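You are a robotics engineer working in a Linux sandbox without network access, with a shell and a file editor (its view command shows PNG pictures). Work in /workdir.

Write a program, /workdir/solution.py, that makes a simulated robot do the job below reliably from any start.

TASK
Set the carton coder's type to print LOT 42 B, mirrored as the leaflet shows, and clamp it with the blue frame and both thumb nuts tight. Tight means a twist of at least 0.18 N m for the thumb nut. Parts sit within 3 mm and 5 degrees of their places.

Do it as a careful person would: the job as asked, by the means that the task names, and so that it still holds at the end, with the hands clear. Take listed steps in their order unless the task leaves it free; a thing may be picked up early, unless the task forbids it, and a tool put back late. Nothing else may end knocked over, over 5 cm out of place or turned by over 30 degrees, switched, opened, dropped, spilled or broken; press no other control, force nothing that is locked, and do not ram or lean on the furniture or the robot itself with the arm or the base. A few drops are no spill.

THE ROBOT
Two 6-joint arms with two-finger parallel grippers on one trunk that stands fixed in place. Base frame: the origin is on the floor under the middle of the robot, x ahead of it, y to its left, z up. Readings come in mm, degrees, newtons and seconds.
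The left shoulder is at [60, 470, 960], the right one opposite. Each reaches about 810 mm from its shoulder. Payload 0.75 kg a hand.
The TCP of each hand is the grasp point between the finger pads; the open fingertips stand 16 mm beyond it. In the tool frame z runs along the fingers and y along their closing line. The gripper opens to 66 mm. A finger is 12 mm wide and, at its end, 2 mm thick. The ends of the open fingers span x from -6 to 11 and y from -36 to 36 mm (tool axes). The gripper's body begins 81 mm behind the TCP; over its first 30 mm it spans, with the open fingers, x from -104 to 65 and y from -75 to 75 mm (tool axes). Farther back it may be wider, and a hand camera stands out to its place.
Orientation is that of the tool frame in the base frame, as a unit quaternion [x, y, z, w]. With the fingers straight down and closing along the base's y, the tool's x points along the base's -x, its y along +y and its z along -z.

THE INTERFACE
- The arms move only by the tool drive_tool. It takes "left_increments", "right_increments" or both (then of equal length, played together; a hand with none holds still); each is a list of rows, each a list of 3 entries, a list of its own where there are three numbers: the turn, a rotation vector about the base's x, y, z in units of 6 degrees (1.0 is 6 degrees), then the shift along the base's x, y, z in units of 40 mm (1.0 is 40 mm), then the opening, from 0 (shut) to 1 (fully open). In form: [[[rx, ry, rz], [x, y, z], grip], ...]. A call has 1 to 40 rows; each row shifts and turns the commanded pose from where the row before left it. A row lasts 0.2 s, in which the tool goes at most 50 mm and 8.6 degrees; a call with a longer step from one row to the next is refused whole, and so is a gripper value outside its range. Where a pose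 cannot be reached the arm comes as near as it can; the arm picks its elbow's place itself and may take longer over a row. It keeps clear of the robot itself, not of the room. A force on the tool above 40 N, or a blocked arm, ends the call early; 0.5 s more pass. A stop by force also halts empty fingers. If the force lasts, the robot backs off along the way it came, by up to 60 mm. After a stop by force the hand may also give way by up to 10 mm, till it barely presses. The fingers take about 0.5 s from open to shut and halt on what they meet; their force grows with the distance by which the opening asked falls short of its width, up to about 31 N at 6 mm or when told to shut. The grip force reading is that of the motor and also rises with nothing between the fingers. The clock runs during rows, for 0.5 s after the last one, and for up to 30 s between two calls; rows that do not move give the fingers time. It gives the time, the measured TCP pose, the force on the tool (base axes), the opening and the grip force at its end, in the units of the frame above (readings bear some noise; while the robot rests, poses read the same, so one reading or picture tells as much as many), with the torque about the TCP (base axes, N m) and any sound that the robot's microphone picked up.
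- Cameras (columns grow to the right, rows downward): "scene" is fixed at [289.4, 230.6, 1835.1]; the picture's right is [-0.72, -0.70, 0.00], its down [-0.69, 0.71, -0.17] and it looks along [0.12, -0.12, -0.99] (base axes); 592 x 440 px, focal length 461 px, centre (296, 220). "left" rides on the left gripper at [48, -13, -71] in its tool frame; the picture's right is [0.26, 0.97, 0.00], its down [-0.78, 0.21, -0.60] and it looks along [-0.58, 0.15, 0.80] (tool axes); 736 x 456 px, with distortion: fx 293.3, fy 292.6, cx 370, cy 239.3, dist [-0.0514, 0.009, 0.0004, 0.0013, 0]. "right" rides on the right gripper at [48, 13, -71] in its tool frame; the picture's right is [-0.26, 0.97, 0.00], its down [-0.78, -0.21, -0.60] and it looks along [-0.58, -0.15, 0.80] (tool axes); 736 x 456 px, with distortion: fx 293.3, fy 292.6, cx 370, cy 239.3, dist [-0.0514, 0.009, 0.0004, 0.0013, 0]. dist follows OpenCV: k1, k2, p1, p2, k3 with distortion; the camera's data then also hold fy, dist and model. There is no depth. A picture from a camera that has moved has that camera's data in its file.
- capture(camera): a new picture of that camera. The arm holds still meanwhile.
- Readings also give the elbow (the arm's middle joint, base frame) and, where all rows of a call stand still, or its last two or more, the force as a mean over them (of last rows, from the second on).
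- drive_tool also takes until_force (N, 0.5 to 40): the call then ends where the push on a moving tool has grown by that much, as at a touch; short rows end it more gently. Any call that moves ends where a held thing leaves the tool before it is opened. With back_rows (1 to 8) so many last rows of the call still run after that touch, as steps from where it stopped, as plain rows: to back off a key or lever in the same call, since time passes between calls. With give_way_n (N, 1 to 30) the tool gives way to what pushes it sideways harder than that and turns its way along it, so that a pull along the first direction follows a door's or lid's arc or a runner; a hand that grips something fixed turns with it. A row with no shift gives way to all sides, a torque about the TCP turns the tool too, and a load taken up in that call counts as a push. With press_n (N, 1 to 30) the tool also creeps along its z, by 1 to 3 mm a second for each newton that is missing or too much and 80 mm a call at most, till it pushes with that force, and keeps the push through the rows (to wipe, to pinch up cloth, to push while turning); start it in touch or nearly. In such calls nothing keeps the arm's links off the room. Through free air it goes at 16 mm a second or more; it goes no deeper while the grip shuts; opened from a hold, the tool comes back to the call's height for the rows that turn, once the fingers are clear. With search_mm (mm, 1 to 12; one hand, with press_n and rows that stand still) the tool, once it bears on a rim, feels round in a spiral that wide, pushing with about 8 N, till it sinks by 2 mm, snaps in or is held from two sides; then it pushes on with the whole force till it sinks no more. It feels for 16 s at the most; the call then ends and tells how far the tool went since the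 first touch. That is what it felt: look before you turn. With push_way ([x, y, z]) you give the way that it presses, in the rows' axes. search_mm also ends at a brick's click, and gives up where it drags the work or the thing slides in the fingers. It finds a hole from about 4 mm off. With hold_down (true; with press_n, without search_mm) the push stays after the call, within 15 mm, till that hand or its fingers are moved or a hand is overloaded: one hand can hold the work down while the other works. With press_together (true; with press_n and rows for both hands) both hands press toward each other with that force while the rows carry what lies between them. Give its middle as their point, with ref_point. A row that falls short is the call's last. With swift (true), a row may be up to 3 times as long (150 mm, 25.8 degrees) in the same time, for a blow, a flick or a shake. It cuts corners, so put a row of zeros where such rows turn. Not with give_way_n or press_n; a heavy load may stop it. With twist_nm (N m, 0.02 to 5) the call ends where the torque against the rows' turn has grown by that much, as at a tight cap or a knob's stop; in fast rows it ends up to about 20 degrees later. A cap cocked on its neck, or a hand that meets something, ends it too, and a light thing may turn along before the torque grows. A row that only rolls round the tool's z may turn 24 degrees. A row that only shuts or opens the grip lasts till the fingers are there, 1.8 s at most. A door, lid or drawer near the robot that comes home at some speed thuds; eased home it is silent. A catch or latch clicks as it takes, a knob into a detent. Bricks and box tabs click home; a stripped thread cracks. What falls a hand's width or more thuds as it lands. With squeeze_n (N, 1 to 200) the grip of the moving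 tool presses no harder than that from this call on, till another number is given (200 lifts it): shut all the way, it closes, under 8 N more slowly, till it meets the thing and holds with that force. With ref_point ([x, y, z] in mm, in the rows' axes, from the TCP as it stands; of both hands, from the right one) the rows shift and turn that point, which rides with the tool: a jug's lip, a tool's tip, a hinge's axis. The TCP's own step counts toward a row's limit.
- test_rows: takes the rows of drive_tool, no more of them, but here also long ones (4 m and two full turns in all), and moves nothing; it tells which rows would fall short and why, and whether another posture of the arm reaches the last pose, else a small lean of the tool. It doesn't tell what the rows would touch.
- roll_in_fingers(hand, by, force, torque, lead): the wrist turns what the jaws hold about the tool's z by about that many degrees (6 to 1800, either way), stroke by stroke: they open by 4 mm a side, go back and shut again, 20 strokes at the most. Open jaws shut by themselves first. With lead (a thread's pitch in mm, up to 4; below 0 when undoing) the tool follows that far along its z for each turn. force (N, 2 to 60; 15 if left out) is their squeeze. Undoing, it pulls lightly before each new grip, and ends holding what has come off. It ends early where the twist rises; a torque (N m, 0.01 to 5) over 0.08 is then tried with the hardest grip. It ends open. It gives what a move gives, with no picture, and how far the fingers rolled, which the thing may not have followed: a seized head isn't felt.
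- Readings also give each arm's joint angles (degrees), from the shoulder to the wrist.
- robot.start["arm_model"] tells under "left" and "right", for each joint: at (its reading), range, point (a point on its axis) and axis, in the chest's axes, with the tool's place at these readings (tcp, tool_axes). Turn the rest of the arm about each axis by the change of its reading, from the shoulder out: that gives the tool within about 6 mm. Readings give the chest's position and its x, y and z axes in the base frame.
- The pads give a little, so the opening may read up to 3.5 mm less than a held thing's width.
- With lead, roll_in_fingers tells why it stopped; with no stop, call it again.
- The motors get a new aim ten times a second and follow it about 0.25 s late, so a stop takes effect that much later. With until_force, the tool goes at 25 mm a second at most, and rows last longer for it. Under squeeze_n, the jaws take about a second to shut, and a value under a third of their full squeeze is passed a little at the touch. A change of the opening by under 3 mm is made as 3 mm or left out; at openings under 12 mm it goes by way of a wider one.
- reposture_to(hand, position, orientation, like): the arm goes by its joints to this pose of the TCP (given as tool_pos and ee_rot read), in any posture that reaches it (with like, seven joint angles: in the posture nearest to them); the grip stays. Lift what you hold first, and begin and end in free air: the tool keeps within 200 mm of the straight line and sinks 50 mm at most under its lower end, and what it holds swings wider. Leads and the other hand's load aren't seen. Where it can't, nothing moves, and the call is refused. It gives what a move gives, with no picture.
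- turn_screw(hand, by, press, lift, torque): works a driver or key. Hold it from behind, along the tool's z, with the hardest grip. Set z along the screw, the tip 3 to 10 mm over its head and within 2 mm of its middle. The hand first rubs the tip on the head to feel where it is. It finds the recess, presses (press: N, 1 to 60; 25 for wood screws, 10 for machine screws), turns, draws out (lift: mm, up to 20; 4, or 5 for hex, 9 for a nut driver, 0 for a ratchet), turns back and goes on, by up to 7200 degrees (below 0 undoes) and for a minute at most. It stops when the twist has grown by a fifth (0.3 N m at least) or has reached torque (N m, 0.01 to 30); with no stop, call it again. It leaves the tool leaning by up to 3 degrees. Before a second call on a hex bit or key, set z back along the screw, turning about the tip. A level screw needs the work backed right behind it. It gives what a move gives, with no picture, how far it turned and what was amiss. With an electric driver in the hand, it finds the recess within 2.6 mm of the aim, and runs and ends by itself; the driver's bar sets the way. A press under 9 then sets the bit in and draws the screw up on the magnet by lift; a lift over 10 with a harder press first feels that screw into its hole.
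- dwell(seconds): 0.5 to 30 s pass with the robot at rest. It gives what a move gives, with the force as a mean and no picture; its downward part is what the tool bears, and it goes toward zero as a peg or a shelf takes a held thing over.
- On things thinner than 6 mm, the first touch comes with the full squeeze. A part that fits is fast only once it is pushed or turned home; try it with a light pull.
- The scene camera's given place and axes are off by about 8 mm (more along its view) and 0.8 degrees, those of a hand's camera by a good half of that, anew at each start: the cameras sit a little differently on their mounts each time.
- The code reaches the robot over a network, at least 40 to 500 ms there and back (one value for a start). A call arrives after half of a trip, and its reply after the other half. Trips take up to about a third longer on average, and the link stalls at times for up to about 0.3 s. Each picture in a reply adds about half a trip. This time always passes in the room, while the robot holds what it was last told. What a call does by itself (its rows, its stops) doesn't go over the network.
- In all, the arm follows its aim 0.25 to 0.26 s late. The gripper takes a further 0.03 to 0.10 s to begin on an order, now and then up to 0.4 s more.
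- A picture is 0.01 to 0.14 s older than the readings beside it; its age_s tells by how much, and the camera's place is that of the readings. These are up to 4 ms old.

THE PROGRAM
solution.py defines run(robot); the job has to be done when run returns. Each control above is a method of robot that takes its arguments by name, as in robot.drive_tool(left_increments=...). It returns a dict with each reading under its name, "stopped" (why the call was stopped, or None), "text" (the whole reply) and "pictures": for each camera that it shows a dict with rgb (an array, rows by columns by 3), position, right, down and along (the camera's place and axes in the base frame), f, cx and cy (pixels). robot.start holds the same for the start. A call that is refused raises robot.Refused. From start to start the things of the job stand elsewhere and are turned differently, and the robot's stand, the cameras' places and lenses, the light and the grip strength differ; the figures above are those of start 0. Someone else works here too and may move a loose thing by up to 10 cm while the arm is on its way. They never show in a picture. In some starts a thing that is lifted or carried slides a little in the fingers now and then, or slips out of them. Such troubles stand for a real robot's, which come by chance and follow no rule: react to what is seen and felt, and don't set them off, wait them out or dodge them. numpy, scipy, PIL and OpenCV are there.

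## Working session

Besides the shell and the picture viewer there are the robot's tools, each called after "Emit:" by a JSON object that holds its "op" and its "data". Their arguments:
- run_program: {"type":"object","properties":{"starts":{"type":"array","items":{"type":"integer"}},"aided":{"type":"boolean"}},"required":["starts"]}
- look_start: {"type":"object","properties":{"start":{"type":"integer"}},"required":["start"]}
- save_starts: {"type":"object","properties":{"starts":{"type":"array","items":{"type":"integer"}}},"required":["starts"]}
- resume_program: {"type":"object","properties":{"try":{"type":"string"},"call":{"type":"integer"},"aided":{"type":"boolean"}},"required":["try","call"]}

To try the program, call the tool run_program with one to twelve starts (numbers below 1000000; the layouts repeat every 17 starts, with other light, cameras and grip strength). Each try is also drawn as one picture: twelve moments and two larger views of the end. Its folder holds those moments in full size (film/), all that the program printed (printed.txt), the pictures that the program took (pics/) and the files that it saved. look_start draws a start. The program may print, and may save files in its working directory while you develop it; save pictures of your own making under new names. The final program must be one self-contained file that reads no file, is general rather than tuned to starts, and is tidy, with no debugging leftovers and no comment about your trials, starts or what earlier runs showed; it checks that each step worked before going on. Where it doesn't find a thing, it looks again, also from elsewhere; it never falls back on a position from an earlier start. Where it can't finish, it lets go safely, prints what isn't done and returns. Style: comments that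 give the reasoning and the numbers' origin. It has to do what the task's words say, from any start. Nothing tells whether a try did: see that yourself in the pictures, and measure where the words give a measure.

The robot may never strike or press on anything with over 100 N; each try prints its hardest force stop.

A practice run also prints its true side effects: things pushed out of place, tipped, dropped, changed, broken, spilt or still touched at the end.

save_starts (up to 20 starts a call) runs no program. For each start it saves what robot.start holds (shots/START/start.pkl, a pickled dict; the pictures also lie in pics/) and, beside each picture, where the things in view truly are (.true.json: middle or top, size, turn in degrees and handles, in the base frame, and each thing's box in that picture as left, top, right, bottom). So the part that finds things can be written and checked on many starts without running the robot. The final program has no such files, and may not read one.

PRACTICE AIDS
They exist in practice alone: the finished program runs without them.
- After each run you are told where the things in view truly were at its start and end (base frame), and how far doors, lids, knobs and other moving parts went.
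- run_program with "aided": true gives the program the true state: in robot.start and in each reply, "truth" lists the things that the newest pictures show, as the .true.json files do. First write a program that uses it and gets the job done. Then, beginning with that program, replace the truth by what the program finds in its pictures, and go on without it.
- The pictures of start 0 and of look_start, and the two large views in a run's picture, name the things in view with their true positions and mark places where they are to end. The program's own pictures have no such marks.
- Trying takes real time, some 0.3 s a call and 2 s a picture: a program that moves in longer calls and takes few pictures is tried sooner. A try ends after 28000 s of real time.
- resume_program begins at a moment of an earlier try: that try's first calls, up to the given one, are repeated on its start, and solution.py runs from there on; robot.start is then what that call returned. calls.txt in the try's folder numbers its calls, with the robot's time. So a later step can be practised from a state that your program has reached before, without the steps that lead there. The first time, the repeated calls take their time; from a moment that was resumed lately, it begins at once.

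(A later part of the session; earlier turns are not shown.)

```bash
cd /workdir && cat src/e_bench.py; cat build.py; cat dev/t_survey.py dev/truth.py dev/dbg.py dev/ed.py dev/replay.py
```

```text
# ---------------------------------------------------------------- the bench

# The nest is screwed to the bench, so these hold in the holder's frame.
WORK_AREA = np.array([(-405, -216), (300, 170)])     # from the bench's left and front edges on
FIXTURES = [
    (pose(), box(-2000, 2000, -2000, 2000, -500, 0)),         # the table
    (pose(), box(-102, 102, -40, 40, 0, 4)),                  # the nest's plate
    (pose(), box(-90, -58, -28, 28, 0, 15)),                  # its corner stops
    (pose(), box(58, 90, -28, 28, 0, 15)),
    (pose(), box(-83, 83, -21, 21, 0, RIM)),                  # the holder
    (pose(), box(83, 175, -11, 11, 0, 24)),                   # its handle
    (pose(STUD_X), box(-3, 3, -3, 3, 0, STUD_TOP)),
    (pose(-STUD_X), box(-3, 3, -3, 3, 0, STUD_TOP)),
    (pose(363, 50, rz=-45), box(-215, 215, -100, 100, 0, 110)),    # the leaflet, leaning back
    (pose(363, 50, rz=-45), box(-215, 215, -60, 100, 0, 270)),
    (pose(), box(-150, 260, 200, 600, 0, 190)),               # the cartons at the back
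]
NOMINAL_TABLE = 750.0        # only for the first look; the true height comes from the calibration


def spot_holder(picture):
    """The best match for the holder (score, pose) in a picture laid flat on the table.

    It is a bright bar on a dark blue plate, with a black handle at one end.
    """
    cell = 3.0
    x, y = np.meshgrid(np.arange(60, 900, cell), np.arange(-950, 950, cell))
    floor = np.dstack([x, y, np.full(x.shape, NOMINAL_TABLE + 10)])
    rgb = sample(picture.rgb, picture.project(floor)).astype(np.float32) + 10
    flat = np.dstack([np.log(rgb[..., 0]), np.log(rgb[..., 2] / rgb[..., 0]).clip(-0.2, 0.7)])
    seen = picture.sees(floor)
    flat[~seen] = np.median(flat[seen], axis=0) if seen.any() else 0
    found = []
    for yaw in range(0, 360, 6):
        model = np.zeros((127, 127, 2), np.float32)
        for at, half_x, half_y, shade in [(0, 102, 40, (-1, 0.5)), (0, 83, 21, (0.1, 0)),
                                          (138, 35, 10, (-1.3, 0))]:
            corners = apply(pose(rz=yaw) @ pose(at), rectangle(half_x, half_y, 0))[:, :2]
            cv2.fillConvexPoly(model, np.int32(corners / cell + 63.5), shade)
        near = cv2.dilate(np.float32(model[..., 0] != 0), np.ones((9, 9)))
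        model = (model - model[near > 0].mean(0)) * near[..., None]
        total = sum(cv2.filter2D(flat[..., k], -1, model[..., k]) for k in range(2))
        variance = (cv2.filter2D((flat ** 2).sum(2), -1, near)
                    - (cv2.filter2D(flat, -1, near) ** 2).sum(2) / near.sum())
        score = total / norm(model) / np.sqrt(variance.clip(0) + 0.02 * near.sum())
        _, best, _, (column, row) = cv2.minMaxLoc(score)
        found.append((best, pose(x[row, column], y[row, column], NOMINAL_TABLE, rz=yaw)))
    return max(found, key=lambda candidate: candidate[0])


def fit_holder(picture, guess, slack):
    """The holder's pose in one picture, from a guess that may be `slack` pixels off."""
    red = cv2.GaussianBlur(picture.channel("red"), (0, 0), 1.8)
    slope = np.dstack([cv2.Sobel(red, -1, 1, 0), cv2.Sobel(red, -1, 0, 1)]) / 8
    slope *= (picture.clear / (norm(slope, axis=2) + 5))[..., None]
    shifts = np.mgrid[-slack:slack + 1:2, -slack:slack + 1:2].reshape(2, -1).T
    eye, middle = picture.camera[:3, 3], picture.project(guess[:3, 3])
    starts = []
    for yaw in (-6, -4, -2, 0, 2, 4, 6):
        m, scores = guess @ pose(rz=yaw), 0
        for edges in holder_edges(apply(inv(m), eye)):
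            pixels, normals = in_picture(picture, m, edges)
            scores = scores + (sample(slope, pixels + shifts[:, None]) * normals).sum((1, 2))
        swing = turn_onto(*picture.rays([middle, middle + shifts[scores.argmax()]]))
        starts.append((scores.max(), pose(*eye) @ swing @ pose(*-eye) @ m))
    start = max(starts, key=lambda s: s[0])[1]
    # The long sides say nothing about the place along them, so try some.
    return max((fit(holder_edges, start @ pose(along), [picture], (10, 10, 15, 3, 3, 3), (8, 5, 3, 2))
                for along in (-8, 0, 8)), key=lambda f: f.share)


class Bench:
    """Both arms, what they know of the bench, and how they move and look about over it."""

    def __init__(self, robot):
        self.robot = robot
        self.arms = [Arm(robot, "left"), Arm(robot, "right")]
        self.workers = []            # the arms that reach the holder and are calibrated
        self.holder = None
        self.furniture = []          # the type board and the frame's rest, once seen
        self.parts = []              # loose parts, the spare type too
        self.fitted = []             # parts that are in their places
        self.sightings = []          # (picture, holder pose in the camera frame, weights)

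    @property
    def table(self):
        return self.holder[2, 3]

    def obstacles(self, without=()):
        parts = [part for part in self.parts + self.fitted if part not in without]
        return ([obstacle(self.holder @ m, corners) for m, corners in FIXTURES] + self.furniture
                + [obstacle(part.pose, solid) for part in parts for solid in part.kind.solids])

    # ---- moving about

    @staticmethod
    def parking_pose(arm):
        """High in front of the arm's own shoulder, out of the other arm's way."""
        return shifted(DOWN, SHOULDER[arm.side] + (190, 0, 90))

    def park(self, arm):
        if not arm.parked:
            self.swing(arm, self.parking_pose(arm))
            arm.parked = True

    def swing(self, arm, target):
        """Go by the joints to a pose in free air, on the lowest arch that clears everything.

        Low, because a part that slips out of the fingers should not fall far.
        """
        obstacles = self.obstacles(without=[arm.held])
        load = apply(arm.hold, arm.held.kind.corners) if arm.held else ()
        opening = max(arm.opening, arm.grip * FULL_OPENING)
        ends = np.array([arm.tool, target])
        for level in ends[:, 2, 3].min() + np.arange(0, 330, 10):
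            first, last = (raised(end, max(level - end[2, 3], 0)) for end in ends)
            across = np.linspace(inverse(arm.side, first), inverse(arm.side, last), 60)
            if clearance(forward(arm.side, across), opening, obstacles, load).min() > 14:
                break
        return arm.follow(np.vstack([inverse(arm.side, between(arm.tool, first)), across,
                                     inverse(arm.side, between(last, target))]))

    def travel(self, arm, target):
        for other in self.arms:
            if other is not arm:
                self.park(other)
        return self.swing(arm, target)

    def viewpoints(self, arm, point, ranges):
        """Tool poses within reach, in free air, whose camera looks down on a point."""
        turns = np.array([pose(rz=azimuth) @ DOWN @ pose(ry=tilt) @ pose(rx=roll)
                          for azimuth in range(0, 360, 20) for tilt in (-20, 0, 20, 40)
                          for roll in (-22, 0, 22)])
        tools = []
        for length in ranges:
            for rise in (0.1, 0.4):          # between the fingertips, or in the free half above them
                ahead = apply(arm.mount, unit(np.array([0, -rise, 1])) * length)
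                tools.append(shifted(turns, point - turns[:, :3, :3] @ ahead))
        tools = np.vstack(tools)
        steep = unit((tools @ arm.mount)[:, :3, 3] - point)[:, 2] > 0.7
        tools = tools[steep & (strain(arm, tools) < 0.5)]
        return tools[clearance(tools, FULL_OPENING, self.obstacles()) > 30]

    def best_view(self, point, ranges, merit, arms=None):
        """Take the picture of a point with the highest `merit(arm, tools)`, less a toll on travel."""
        choices = []
        for arm in arms or self.workers:
            tools = self.viewpoints(arm, point, ranges)
            if len(tools):
                way = abs(inverse(arm.side, tools) - arm.joints).max(1)
                worth = merit(arm, tools) - way / 900 - 0.1 * arm.parked
                choices.append((worth.max(), arm, tools[worth.argmax()]))
        if not choices:
            return None
        _, arm, tool = max(choices, key=lambda choice: choice[0])
        arm.grip = 1.0
        self.travel(arm, tool)
        return arm.look()

    # ---- finding the holder and calibrating on it

    def wide_pictures(self):
        """The scene camera's picture; then, should that not do, a sweep with each hand."""
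        yield Picture(self.robot.capture(camera="scene")["pictures"]["scene"])
        for swing in (55, 25, -5, -35):
            for arm in self.arms:
                q = inverse(arm.side, shifted(self.parking_pose(arm), (120, 0, 20)))
                q[0] = swing if arm.side == "right" else -swing
                arm.command(forward(arm.side, q))
                picture = arm.look()
                self.start_parked(arm)
                yield picture

    def start_parked(self, arm):
        arm.command(self.parking_pose(arm))
        arm.parked = True

    def find_holder(self):
        for arm in self.arms:
            self.start_parked(arm)
        for picture in self.wide_pictures():
            score, guess = spot_holder(picture)
            arms = sorted(self.arms, key=lambda arm: norm(SHOULDER[arm.side] - guess[:3, 3]))
            if score > 0.35 and self.confirm_holder(arms[0], guess):
                self.workers = [arm for arm in arms if self.calibrate(arm)]
                if self.workers:
                    return
            self.start_parked(arms[0])
        raise Trouble("the type holder is not to be seen")

    def confirm_holder(self, arm, guess):
        """Check a guess by hand camera, from above the tallest thing on the bench (265 mm)."""
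        way = guess[:3, 3] - SHOULDER[arm.side]
        out = np.clip(norm(way[:2]) - 110, 200, 490)
        arm.command(pose(*SHOULDER[arm.side], rz=heading(way)) @ pose(out, 0, 100) @ DOWN)
        arm.parked = False
        score, self.holder = spot_holder(arm.look())
        return score > 0.45

    def calibrate(self, arm):
        """Look at the holder from very different postures and work out the arm's errors."""
        def merit(_, tools):
            if arm.window is None:           # the fingers need bright table behind them
                return -tools[:, 2, 2] - (tools @ arm.mount)[:, 2, 2]
            border = apply(self.holder, loop(rectangle(110, 45, 5), "", 30).points)
            q = inverse(arm.side, tools)[:, None]
            novelty = norm((q - np.array(postures)) / (40, 30, 50, 50, 50, 170), axis=2).min(1)
            return novelty + 6 * arm.would_see(tools, border).mean(1).clip(0, 0.85)

        postures, good = [], 0
        while good < 7 and len(postures) < 5 + good:
            # Until the arm's errors are roughly known, it keeps its distance.
            picture = self.best_view(self.holder[:3, 3], [180, 250] if good else [280], merit, [arm])
            if picture is None:
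                break
            postures.append(arm.joints)
            if arm.window is None:
                if not arm.measure_mount():
                    continue
                picture = arm.look()
            found = fit_holder(picture, self.holder, 44 if good < 2 else 20)
            note("holder", arm.side, found.share, found.count, six(inv(self.holder) @ found.pose), arm.joints.round())
            if found.share > 0.7 and found.count > 70:
                self.add_sighting(picture, found)
                good += 1
        return good >= 4

    def add_sighting(self, picture, found):
        """Refit the joint offsets, camera mounts and holder pose to all views of the holder."""
        # Edges are good to 0.3 pixel; the arm repeats to about 0.25 mm and 0.1 degree.
        doubt = (inv(found.information / 0.3 ** 2 + 1e-4 * np.eye(6))
                 + np.diag([0.25] * 3 + [0.1] * 3) ** 2)
        self.sightings.append((picture, inv(picture.camera) @ found.pose, np.linalg.cholesky(inv(doubt)).T))
        arms = [arm for arm in self.arms if any(p.arm is arm for p, _, _ in self.sightings)]
        start = self.holder
        # The heavy joints read within a degree and the wrist within three; the fingers have
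        # already given the mount to about half a millimetre.
        likely = np.array([0.7, 0.7, 0.7, 2.5, 2.5, 2.5, 0.4, 0.4, 0.4, 0.25, 0.25, 0.25])

        def misfit(x):
            self.holder = start @ pose(*x[:3], rz=x[3])
            errors = []
            for arm, own in zip(arms, x[4:].reshape(-1, 12)):
                arm.offsets, arm.mount = own[:6], pose(*own[6:]) @ arm.finger_mount
                readings, seen, weights = map(np.array, zip(*(
                    (p.reading, m, w) for p, m, w in self.sightings if p.arm is arm)))
                off = inv(self.holder) @ forward(arm.side, readings + arm.offsets) @ arm.mount @ seen
                off = np.c_[off[:, :3, 3], np.degrees(Rotation.from_matrix(off[:, :3, :3]).as_rotvec())]
                errors += [np.einsum("nij,nj->ni", weights, off).ravel(), own / likely]
            return np.concatenate(errors)

        first = np.concatenate([np.zeros(4)] + [np.r_[arm.offsets, np.zeros(6)] for arm in arms])
        misfit(least_squares(misfit, first, loss="soft_l1", f_scale=2, max_nfev=30).x)
        for p, _, _ in self.sightings:
            p.camera = forward(p.arm.side, p.reading + p.arm.offsets) @ p.arm.mount

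    # ---- finding the loose parts

    def work_area(self, cell, z):
        """A grid of base-frame points over the free part of the bench."""
        x, y = np.meshgrid(*(np.arange(low, high, cell) for low, high in WORK_AREA.T))
        return apply(self.holder, np.dstack([x, y, np.full(x.shape, z)]))

    @staticmethod
    def overlooks(eyes, points, within):
        """Whether points are near enough to a camera, and less than 50 degrees off its plumb line."""
        way = eyes - points
        return (norm(way, axis=-1) < within) & (unit(way)[..., 2] > 0.64)

    def overview(self, points, pictures):
        """Add pictures until each of the points shows in two of them."""
        for _ in range(10):
            need = 2 - sum((p.sees(points) & self.overlooks(p.camera[:3, 3], points, 430)
                            for p in pictures), np.zeros(len(points)))
            wanted = points[need > 0]
            if len(wanted) <= 0.02 * len(points):
                break

            def coverage(arm, tools):
                eyes = (tools @ arm.mount)[:, None, :3, 3]
                share = (arm.would_see(tools, wanted) & self.overlooks(eyes, wanted, 430)).mean(1)
                for p in pictures:           # a second look is worth most from somewhere else
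                    share *= (norm(eyes[:, 0] - p.camera[:3, 3], axis=1) / 90).clip(0, 1)
                return share

            crowd = norm(wanted[:, None] - wanted, axis=2) < 170
            picture = self.best_view(wanted[crowd[crowd.sum(1).argmax()]].mean(0), [270], coverage)
            if picture is None:
                break
            pictures.append(picture)

    def colour_map(self, pictures, stuff, z):
        """How much of a colour the pictures agree on at height z, on a 2 mm grid."""
        grid = self.work_area(2, z)
        total, views = np.zeros((2,) + grid.shape[:2])
        for p in pictures:
            weight = p.sees(grid) & self.overlooks(p.camera[:3, 3], grid, 430)
            total += weight * sample(p.channel(stuff), p.project(grid))
            views += weight
        return grid, total / np.maximum(views, 1)

    def spots(self, pictures, stuff):
        """Places on the table where a part of this colour seems to be, the clearest first."""
        grid, colour = self.colour_map(pictures, stuff, 17)
        if stuff == "paint":
            count, labels, stats, _ = cv2.connectedComponentsWithStats(np.uint8(colour > 0.5))
            return [grid[labels == k].mean(0) - (0, 0, 5) for k in range(1, count)
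                    if stats[k, cv2.CC_STAT_AREA] > 400]
        blob = cv2.GaussianBlur(colour, (0, 0), 2.5)
        if stuff == "dark":          # black on bright ground, which leaves out the floor and the nest
            blob = 1.3 * (blob - cv2.GaussianBlur(colour, (0, 0), 9))
            blob *= distance(grid, [obstacle(self.holder @ m, c) for m, c in FIXTURES[2:]]) > 5
        peaks = (blob == cv2.dilate(blob, np.ones((9, 9)))) & (blob > 0.33)
        return grid[peaks][np.argsort(-blob[peaks])] - (0, 0, 17)

    def close_ups(self, spot, size, pictures):
        """Two near pictures of a spot from different sides, taking new ones where needed."""
        around = spot + np.r_[circle(size, 0, count=8), circle(size, FACE_Z, count=8)]
        within = 215 + size
        chosen = []

        def apart(eyes):
            return np.all([unit(eyes - spot) @ unit(p.camera[:3, 3] - spot) < 0.93 for p in chosen], axis=0)

        def merit(arm, tools):
            eyes = (tools @ arm.mount)[:, :3, 3]
            return (2 * arm.would_see(tools, around).mean(1) + apart(eyes)
                    + unit(eyes - spot)[:, 2].clip(0, 0.9) - norm(eyes - spot, axis=1) / 400)

        for p in sorted(pictures, key=lambda p: norm(p.camera[:3, 3] - spot)):
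            eye = p.camera[:3, 3]
            if len(chosen) < 2 and self.overlooks(eye, spot, within) and apart(eye) and p.sees(around).mean() > 0.85:
                chosen.append(p)
        while len(chosen) < 2:
            picture = self.best_view(spot, [within - 60, within - 10], merit)
            if picture is None:
                break
            chosen.append(picture)
            pictures.append(picture)
        return chosen

    def survey(self, around=None, pictures=()):
        """Find the loose parts afresh: on the whole bench, or within 135 mm of a point."""
        def inside(points):
            return np.full(np.shape(points)[:-1], True) if around is None else (
                norm((points - around)[..., :2], axis=-1) < 135)

        def taken(point, parts):
            return distance(point, [obstacle(p.pose, p.kind.corners) for p in parts]) < 4

        pictures = list(pictures)
        points = self.work_area(35, 15).reshape(-1, 3)
        points = points[inside(points) & (distance(points + (0, 0, 40), self.obstacles()) > 0)]
        self.overview(points, pictures)
        found = [part for part in self.parts if not inside(part.middle)]
        for kinds, size, slack in [([FRAME], 60, 25), (list(BLOCKS.values()), 18, 14), ([NUT], 18, 10)]:
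            for spot in self.spots(pictures, kinds[0].stuff):
                if not inside(spot) or taken(np.r_[spot[:2], self.table + 17], found + self.fitted):
                    continue
                views = self.close_ups(spot, size, pictures)
                part = recognise(kinds, spot, views, slack) if views else None
                note("spot", spot.round(), part and (part.kind.name, round(float(part.score), 2), part.middle, round(lean(part.pose))))
                if part and part.score > 0.45 and not taken(part.middle, found + self.fitted):
                    found.append(part)
        self.parts = found
        return pictures
import glob,sys
# usage: build.py [dev tail file]   -> dev/lib.py (plain) and solution.py
src='\n\n'.join(open(f).read() for f in sorted(glob.glob('/workdir/src/*.py')))
open('/workdir/dev/lib.py','w').write(src+'\ndef note(*a): print(*a)\n')
if len(sys.argv)>1:
    tail='' if sys.argv[1]=='final' else '\n\n'+''.join(open(f).read() for f in sys.argv[1:] if f!='dev')+'\nimport sys;sys.path.insert(0,"/workdir/dev")\nimport hook\nrun=hook.wrap(run,globals())\n'
    if sys.argv[1]=='final': src=''.join(l for l in src.splitlines(True) if not l.strip().startswith('note('))
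    open('/workdir/solution.py','w').write(src+tail)
def run(robot):
    b=Bench(robot);b.find_holder()
    note('H',six(b.holder),[(a.offsets,six(a.mount@inv(a.finger_mount))) for a in b.workers])
    b.survey(pictures=[s[0] for s in b.sightings])
    for a in b.arms: b.park(a);note(a.lag.T)
    tr=robot.capture(camera='scene')['truth']+robot.start['truth']
    for n,c in [('holder',apply(b.holder,(45,0,22)))]+[(p.kind.name,p.middle) for p in b.parts]:
        t=min([t for t in tr if t['name']!='frame rest'],key=lambda t:norm(c-t['centre']));note(n,t['name'],(c-t['centre']).round(1))
import json,glob
def things(s):
    T={}
    for c in ['scene','left','right']:
        for t in json.load(open(f'/workdir/shots/{s}/pics/000_{c}.true.json'))['things']: T[(t['name'],tuple(t['centre']))]=t
    return list(T.values())
STARTS=sorted(int(p.split('/')[-1]) for p in glob.glob('/workdir/shots/*'))
import sys,pickle,glob;sys.path.insert(0,'/workdir/dev')
from lib import *
np.set_printoptions(suppress=True,precision=2,linewidth=200)
def grid(ims,cols,f='/workdir/tmp/a.png'):
    ims=list(ims)
    while len(ims)%cols: ims.append(ims[0]*0)
    cv2.imwrite(f,np.vstack([np.hstack(ims[i:i+cols]) for i in range(0,len(ims),cols)]))
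def crop(p,at,half,out=256,marks=(),text='',gamma=1):
    "view of +-half mm round base point; marks: (model,pose)"
    c=p.project(at);s=half*p.focal[0]/max(20,((np.array(at)-p.camera[:3,3])@p.camera[:3,2]));k=out/2/s
    A=np.float32([[k,0,out/2-k*c[0]],[0,k,out/2-k*c[1]]])
    im=cv2.warpAffine(np.ascontiguousarray(p.rgb[...,::-1]),A,(out,out),flags=cv2.INTER_CUBIC)
    if gamma!=1: im=(255*(im/255)**gamma).astype(np.uint8)
    for (model,m),col in zip(marks,[(0,0,255),(0,255,0),(255,0,255),(255,255,0)]*5):
        for e in model(apply(inv(m),p.camera[:3,3])):
            P=apply(m,e.points)
            for u in p.project(P[p.sees(P)]): cv2.circle(im,tuple(np.round((A@np.r_[u,1])*16).astype(int)),12,col,-1,cv2.LINE_AA,4)
    cv2.putText(im,text,(2,12),0,.42,(0,255,255),1)
    return im
def old(run,cam):
    L=pickle.load(open(f'/workdir/runs/{run}/log.pkl','rb'));o=[]
    for i,e in enumerate(L):
        if e[0]=='cap' and e[1]==cam:
            p=Picture(e[2]['pictures'][cam]);p.r=r=e[3];p.tag=L[i+1][1] if i+1<len(L) and L[i+1][0]=='obj' else None;o.append(p)
            q=np.array(r[cam+'_joint angles'])[[0,1,3,4,5,6]]*([-1,1,1,-1,1,-1] if cam=='left' else 1)
            m=forward(cam,q);m[:3,3]=r[cam+'_tool_pos'];p.q=inverse(cam,m);p.w=r[cam+'_grip_width']
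    return o
def sub(f,a,b):
    f='/workdir/src/'+f+'.py';s=open(f).read();assert s.count(a)==1,(f,s.count(a),a[:60]);open(f,'w').write(s.replace(a,b))
def span(f,a,z,b):
    "replace from a up to (not including) z"
    f='/workdir/src/'+f+'.py';s=open(f).read();assert s.count(a)==1,(f,s.count(a),a[:60]);i=s.index(a);j=s.index(z,i+1) if z else len(s);open(f,'w').write(s[:i]+b+s[j:])
import sys,os,runpy;sys.path.insert(0,'/workdir/dev')
import hook,glob
def replay(run,stop=1e9,f='/workdir/solution.py'):
    "returns the globals and the stack's locals (by function name) where the replay ended"
    d=sorted(glob.glob(f'/workdir/runs/*{run}'))[-1];os.makedirs('/workdir/tmp/dry',exist_ok=True);os.chdir('/workdir/tmp/dry')
    G={};exec(compile(open(f or d+'/solution.py').read(),f or d+'/solution.py','exec'),G);L={}
    try: G['run'](hook.Replay(d,stop))
    except hook.End as e:
        tb=e.__traceback__
        while tb: L[tb.tb_frame.f_code.co_name]=tb.tb_frame.f_locals;tb=tb.tb_next
        print('ended',e,list(L)[2:-1])
    os.chdir('/workdir');return G,L
if __name__=='__main__': replay(sys.argv[1]);print(open('/workdir/tmp/dry/out.txt').read()[-int(sys.argv[2]) if len(sys.argv)>2 else 0:])
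```

```bash
cd /workdir && cat dev/hook.py dev/dry.py; ls runs | tail -30; cat shots/3/pics/000_scene.true.json | head -c 3000
```

```text
"development only: logs every call, lets a log be replayed"
import pickle,time,numpy as np,sys
np.set_printoptions(suppress=True,precision=2,linewidth=200)
class Rec:
    def __init__(s,r):
        s.r=r;s.Refused=r.Refused;s.start=r.start;s.f=open('log.pkl','wb');s.n=0;s.t=0;s.truth={};s.put('start',{},r.start)
    def put(s,name,k,r):
        import cv2
        if isinstance(r,dict):
            r=dict(r);s.t=r.get('time',s.t);s.last=r
            r['pictures']={c:dict(p,rgb=cv2.imencode('.png',np.asarray(p['rgb']),[16,1])[1]) for c,p in r.get('pictures',{}).items()}
        pickle.dump((name,k,r),s.f);s.f.flush()
    def __getattr__(s,name):
        def call(**k):
            s.n+=1
            try: r=getattr(s.r,name)(**k)
            except s.r.Refused as e: s.put(name,k,str(e));raise
            s.put(name,k,r)
            ex=[l for l in r['text'].split('\n') if not l.startswith(('left','right','chest','time'))]
            if name!='capture' and (ex or r['stopped']): s.note('REPLY',name,r['stopped'],ex)
            return r
        return call
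def wrap(run,G):
    def run2(robot):
        rec=robot if hasattr(type(robot),'replay') else Rec(robot);out=open('out.txt','w')
        def note(*a): print('[%d %.0fs]'%(rec.n,rec.t),*['%.2f'%x if isinstance(x,(float,np.floating)) else x for x in a],file=out,flush=True)
        G['note']=rec.note=note;G['REC']=rec
        return run(rec)
    return run2
def load(d):
    import cv2
    f=open(d+'/log.pkl','rb')
    while 1:
        try: name,k,r=pickle.load(f)
        except EOFError: return
        if isinstance(r,dict):
            for p in r['pictures'].values(): p['rgb']=cv2.imdecode(p['rgb'],1)
        yield name,k,r
class End(BaseException): pass
class Replay:
    replay=True
    class Refused(Exception): pass
    def __init__(s,d,stop=1e9): s.L=load(d);s.last=s.start=next(s.L)[2];s.n=0;s.t=0;s.stop=stop
    def __getattr__(s,name):
        def call(**k):
            e=next(s.L,None);s.n+=1
            if e is None or e[0]!=name or s.n>s.stop: raise End((s.n,name))
            if isinstance(e[2],str): raise s.Refused(e[2])
            s.t=e[2].get('time',s.t);s.last=e[2];return e[2]
        return call
import sys,os,runpy;sys.path.insert(0,'/workdir/dev')
from kin import *
from truth import *
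import lib
class Fake:
    class Refused(Exception):pass
    def __init__(s,n):
        s.start=pickle.load(open(f'/workdir/shots/{n}/start.pkl','rb'));s.start['truth']=things(n);s.M={h:T(DOWN,s.start[h+'_tool_pos']) for h in SH};s.g={h:66 for h in SH}
    def rep(s):
        r=dict(s.start)
        for h,M in s.M.items(): r[h+'_tool_pos']=list(M[:3,3]);r[h+'_ee_rot']=list(Rot.from_matrix(M[:3,:3]).as_quat());r[h+'_grip_width']=s.g[h];r[h+'_joint angles']=np.insert(lib.inverse(h,M)*([-1,1,1,-1,1,-1] if h=='left' else 1),2,0)
        return r
    def drive_tool(s,**k):
        for h in SH:
            rows=k.get(h+'_increments',[]);assert len(rows)<=40 and all(np.linalg.norm(a)*6<=8.6 and np.linalg.norm(b)<=1.25 and 0<=g<=1 for a,b,g in rows)
            for a,b,g in rows: s.M[h]=T(Rot.from_rotvec(np.radians(a)*6).as_matrix()@s.M[h][:3,:3],s.M[h][:3,3]+np.array(b)*40);s.g[h]=66*g
        return s.rep()
    def reposture_to(s,hand,position,orientation,like=None):
        s.M[hand]=T(Rot.from_quat(orientation).as_matrix(),position);return s.rep()
    def __getattr__(s,n): return lambda **k:s.rep()
f=os.path.abspath('solution.py');os.makedirs('/workdir/tmp/dry',exist_ok=True);os.chdir('/workdir/tmp/dry')
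runpy.run_path(f)['run'](Fake(int(sys.argv[1])));print('dry ok')
002_start1
003_start0
004_start3
005_start3
006_start23
006_start32
006_start9
007_start23
007_start32
007_start9
010_start23
010_start9
014_start23
014_start3
014_start32
014_start9
015_start23
015_start3
016_start23
017_start10
017_start23
017_start5
{"time_s": 0.0, "things": [{"name": "letter b type block", "centre": [458.0, 53.0, 764.0], "size": [18.0, 24.0, 27.0], "yaw": 38.0, "tilt": 0, "foot_top_z": [750.0, 777.0], "box": [199, 229, 214, 246]}, {"name": "figure two type block", "centre": [547.0, 26.0, 764.0], "size": [15.0, 24.0, 27.0], "yaw": -71.0, "tilt": 0, "foot_top_z": [750.0, 777.0], "box": [202, 187, 215, 202]}, {"name": "figure four type block", "centre": [563.0, 80.0, 764.0], "size": [16.0, 24.0, 27.0], "yaw": -143.0, "tilt": 0, "foot_top_z": [750.0, 777.0], "box": [174, 187, 189, 203]}, {"name": "word lot type block", "centre": [434.0, 210.0, 764.0], "size": [36.0, 24.0, 27.0], "yaw": 150.0, "tilt": 0, "foot_top_z": [750.0, 777.0], "box": [122, 258, 141, 281]}, {"name": "clamp frame", "centre": [318.0, -279.0, 765.0], "size": [160.0, 36.0, 6.0], "yaw": -91.0, "tilt": 0, "foot_top_z": [762.0, 768.0], "box": [345, 235, 428, 273]}, {"name": "thumb nut", "centre": [465.0, 105.0, 762.0], "size": [26.0, 26.0, 24.0], "yaw": 141.0, "tilt": 0, "foot_top_z": [750.0, 774.0], "box": [173, 233, 187, 247]}, {"name": "thumb nut", "centre": [406.0, -188.0, 762.0], "size": [26.0, 26.0, 24.0], "yaw": -30.0, "tilt": 0, "foot_top_z": [750.0, 774.0], "box": [322, 219, 335, 233]}, {"name": "leaflet", "centre": [487.0, -500.0, 883.0], "size": [420.0, 193.0, 265.0], "yaw": -143.0, "tilt": 0, "foot_top_z": [750.0, 1016.0], "box": [349, 7, 592, 243]}, {"name": "rear open box tuck flap", "centre": [684.0, -295.0, 922.0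], "handles": [[685.0, -295.0, 929.0]], "moves": "turns", "axis": [0.0, -1.0, 0.0], "pivot": [681.0, -295.0, 913.0], "now": 62.0, "shut_open": [10.0, 80.0], "box": [308, 45, 374, 68]}, {"name": "rear open box lid", "centre": [703.0, -295.0, 866.0], "handles": [[681.0, -295.0, 912.0]], "moves": "turns", "axis": [0.0, -1.0, 0.0], "pivot": [726.0, -295.0, 817.0], "now": 115.0, "shut_open": [0.0, 115.0], "box": [299, 51, 375, 79]}, {"name": "frame rest", "centre": [318.0, -279.0, 756.0], "size": [120.0, 48.0, 12.0], "yaw": -91.0, "tilt": 0, "foot_top_z": [750.0, 762.0], "box": [353, 236, 418, 275]}, {"name": "type holder", "centre": [482.0, -179.0, 772.0], "size": [256.0, 42.0, 36.0], "yaw": -98.0, "tilt": 0, "foot_top_z": [754.0, 790.0], "box": [249, 181, 374, 214]}, {"name": "figure seven type block", "centre": [358.0, -92.0, 772.0], "size": [13.0, 24.0, 27.0], "yaw": -98.0, "tilt": 0, "foot_top_z": [758.0, 785.0], "box": [286, 254, 294, 269]}, {"name": "rear open box left dust flap", "centre": [777.0, -371.0, 828.0], "handles": [[780.0, -376.0, 838.0]], "moves": "turns", "axis": [1.0, 0.0, 0.0], "pivot": [780.0, -367.0, 816.0], "now": 112.0, "shut_open": [0.0, 150.0], "box": [348, 20, 365, 48]}, {"name": "rear open box right dust flap", "centre": [776.0, -218.0, 828.0], "handles": [[779.0, -213.0, 838.0]], "moves": "turns", "axis": [-1.0, 0.0, 0.0], "pivot": [779.0, -222.0, 816.0], "now": 112.0, "shut_open": [0.0, 150.0], "box": [281, 38, 298, 77]}, {"name": "empty sweet box", "centre": [78
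```

Emit:
{"op": "look_start", "data": {"start": 3}}

```text
time: 0.0
left_tool_pos: [371.3, 653.2, 955.2]
left_ee_rot: [-0.002, 1.0, -0.006, -0.012]
left_ft_force: [-1.6, -0.5, 0.0]
left_wrist_torque: [-0.03, -0.05, -0.01]
left_grip_width: 65.9
left_finger_force: 0.1
left_joint angles: [-30.4, 4.6, 0.0, 104.7, -0.1, 72.2, -30.3]
left_elbow: [131.9, 512.1, 1253.9]
right_tool_pos: [450.5, -344.3, 1035.5]
right_ee_rot: [0.0, 1.0, -0.004, -0.01]
right_ft_force: [-0.1, -0.8, 0.2]
right_wrist_torque: [0.02, -0.03, 0.0]
right_grip_width: 65.9
right_finger_force: 0.0
right_joint angles: [17.9, 10.8, 0.0, 80.8, -0.1, 89.7, 17.8]
right_elbow: [168.9, -435.0, 1243.0]
chest position: [0.1, -0.1, 960.1]
chest axes: [[1.0, 0.0, 0.0], [0.0, 1.0, 0.0], [0.0, 0.0, 1.0]]
pictures: runs/018_start3/pics/000_scene.png, runs/018_start3/pics/000_right.png, runs/018_start3/pics/000_left.png
```

View /workdir/runs/018_start3/pics/000_scene.png

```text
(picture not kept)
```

View /workdir/runs/018_start3/pics/000_right.png

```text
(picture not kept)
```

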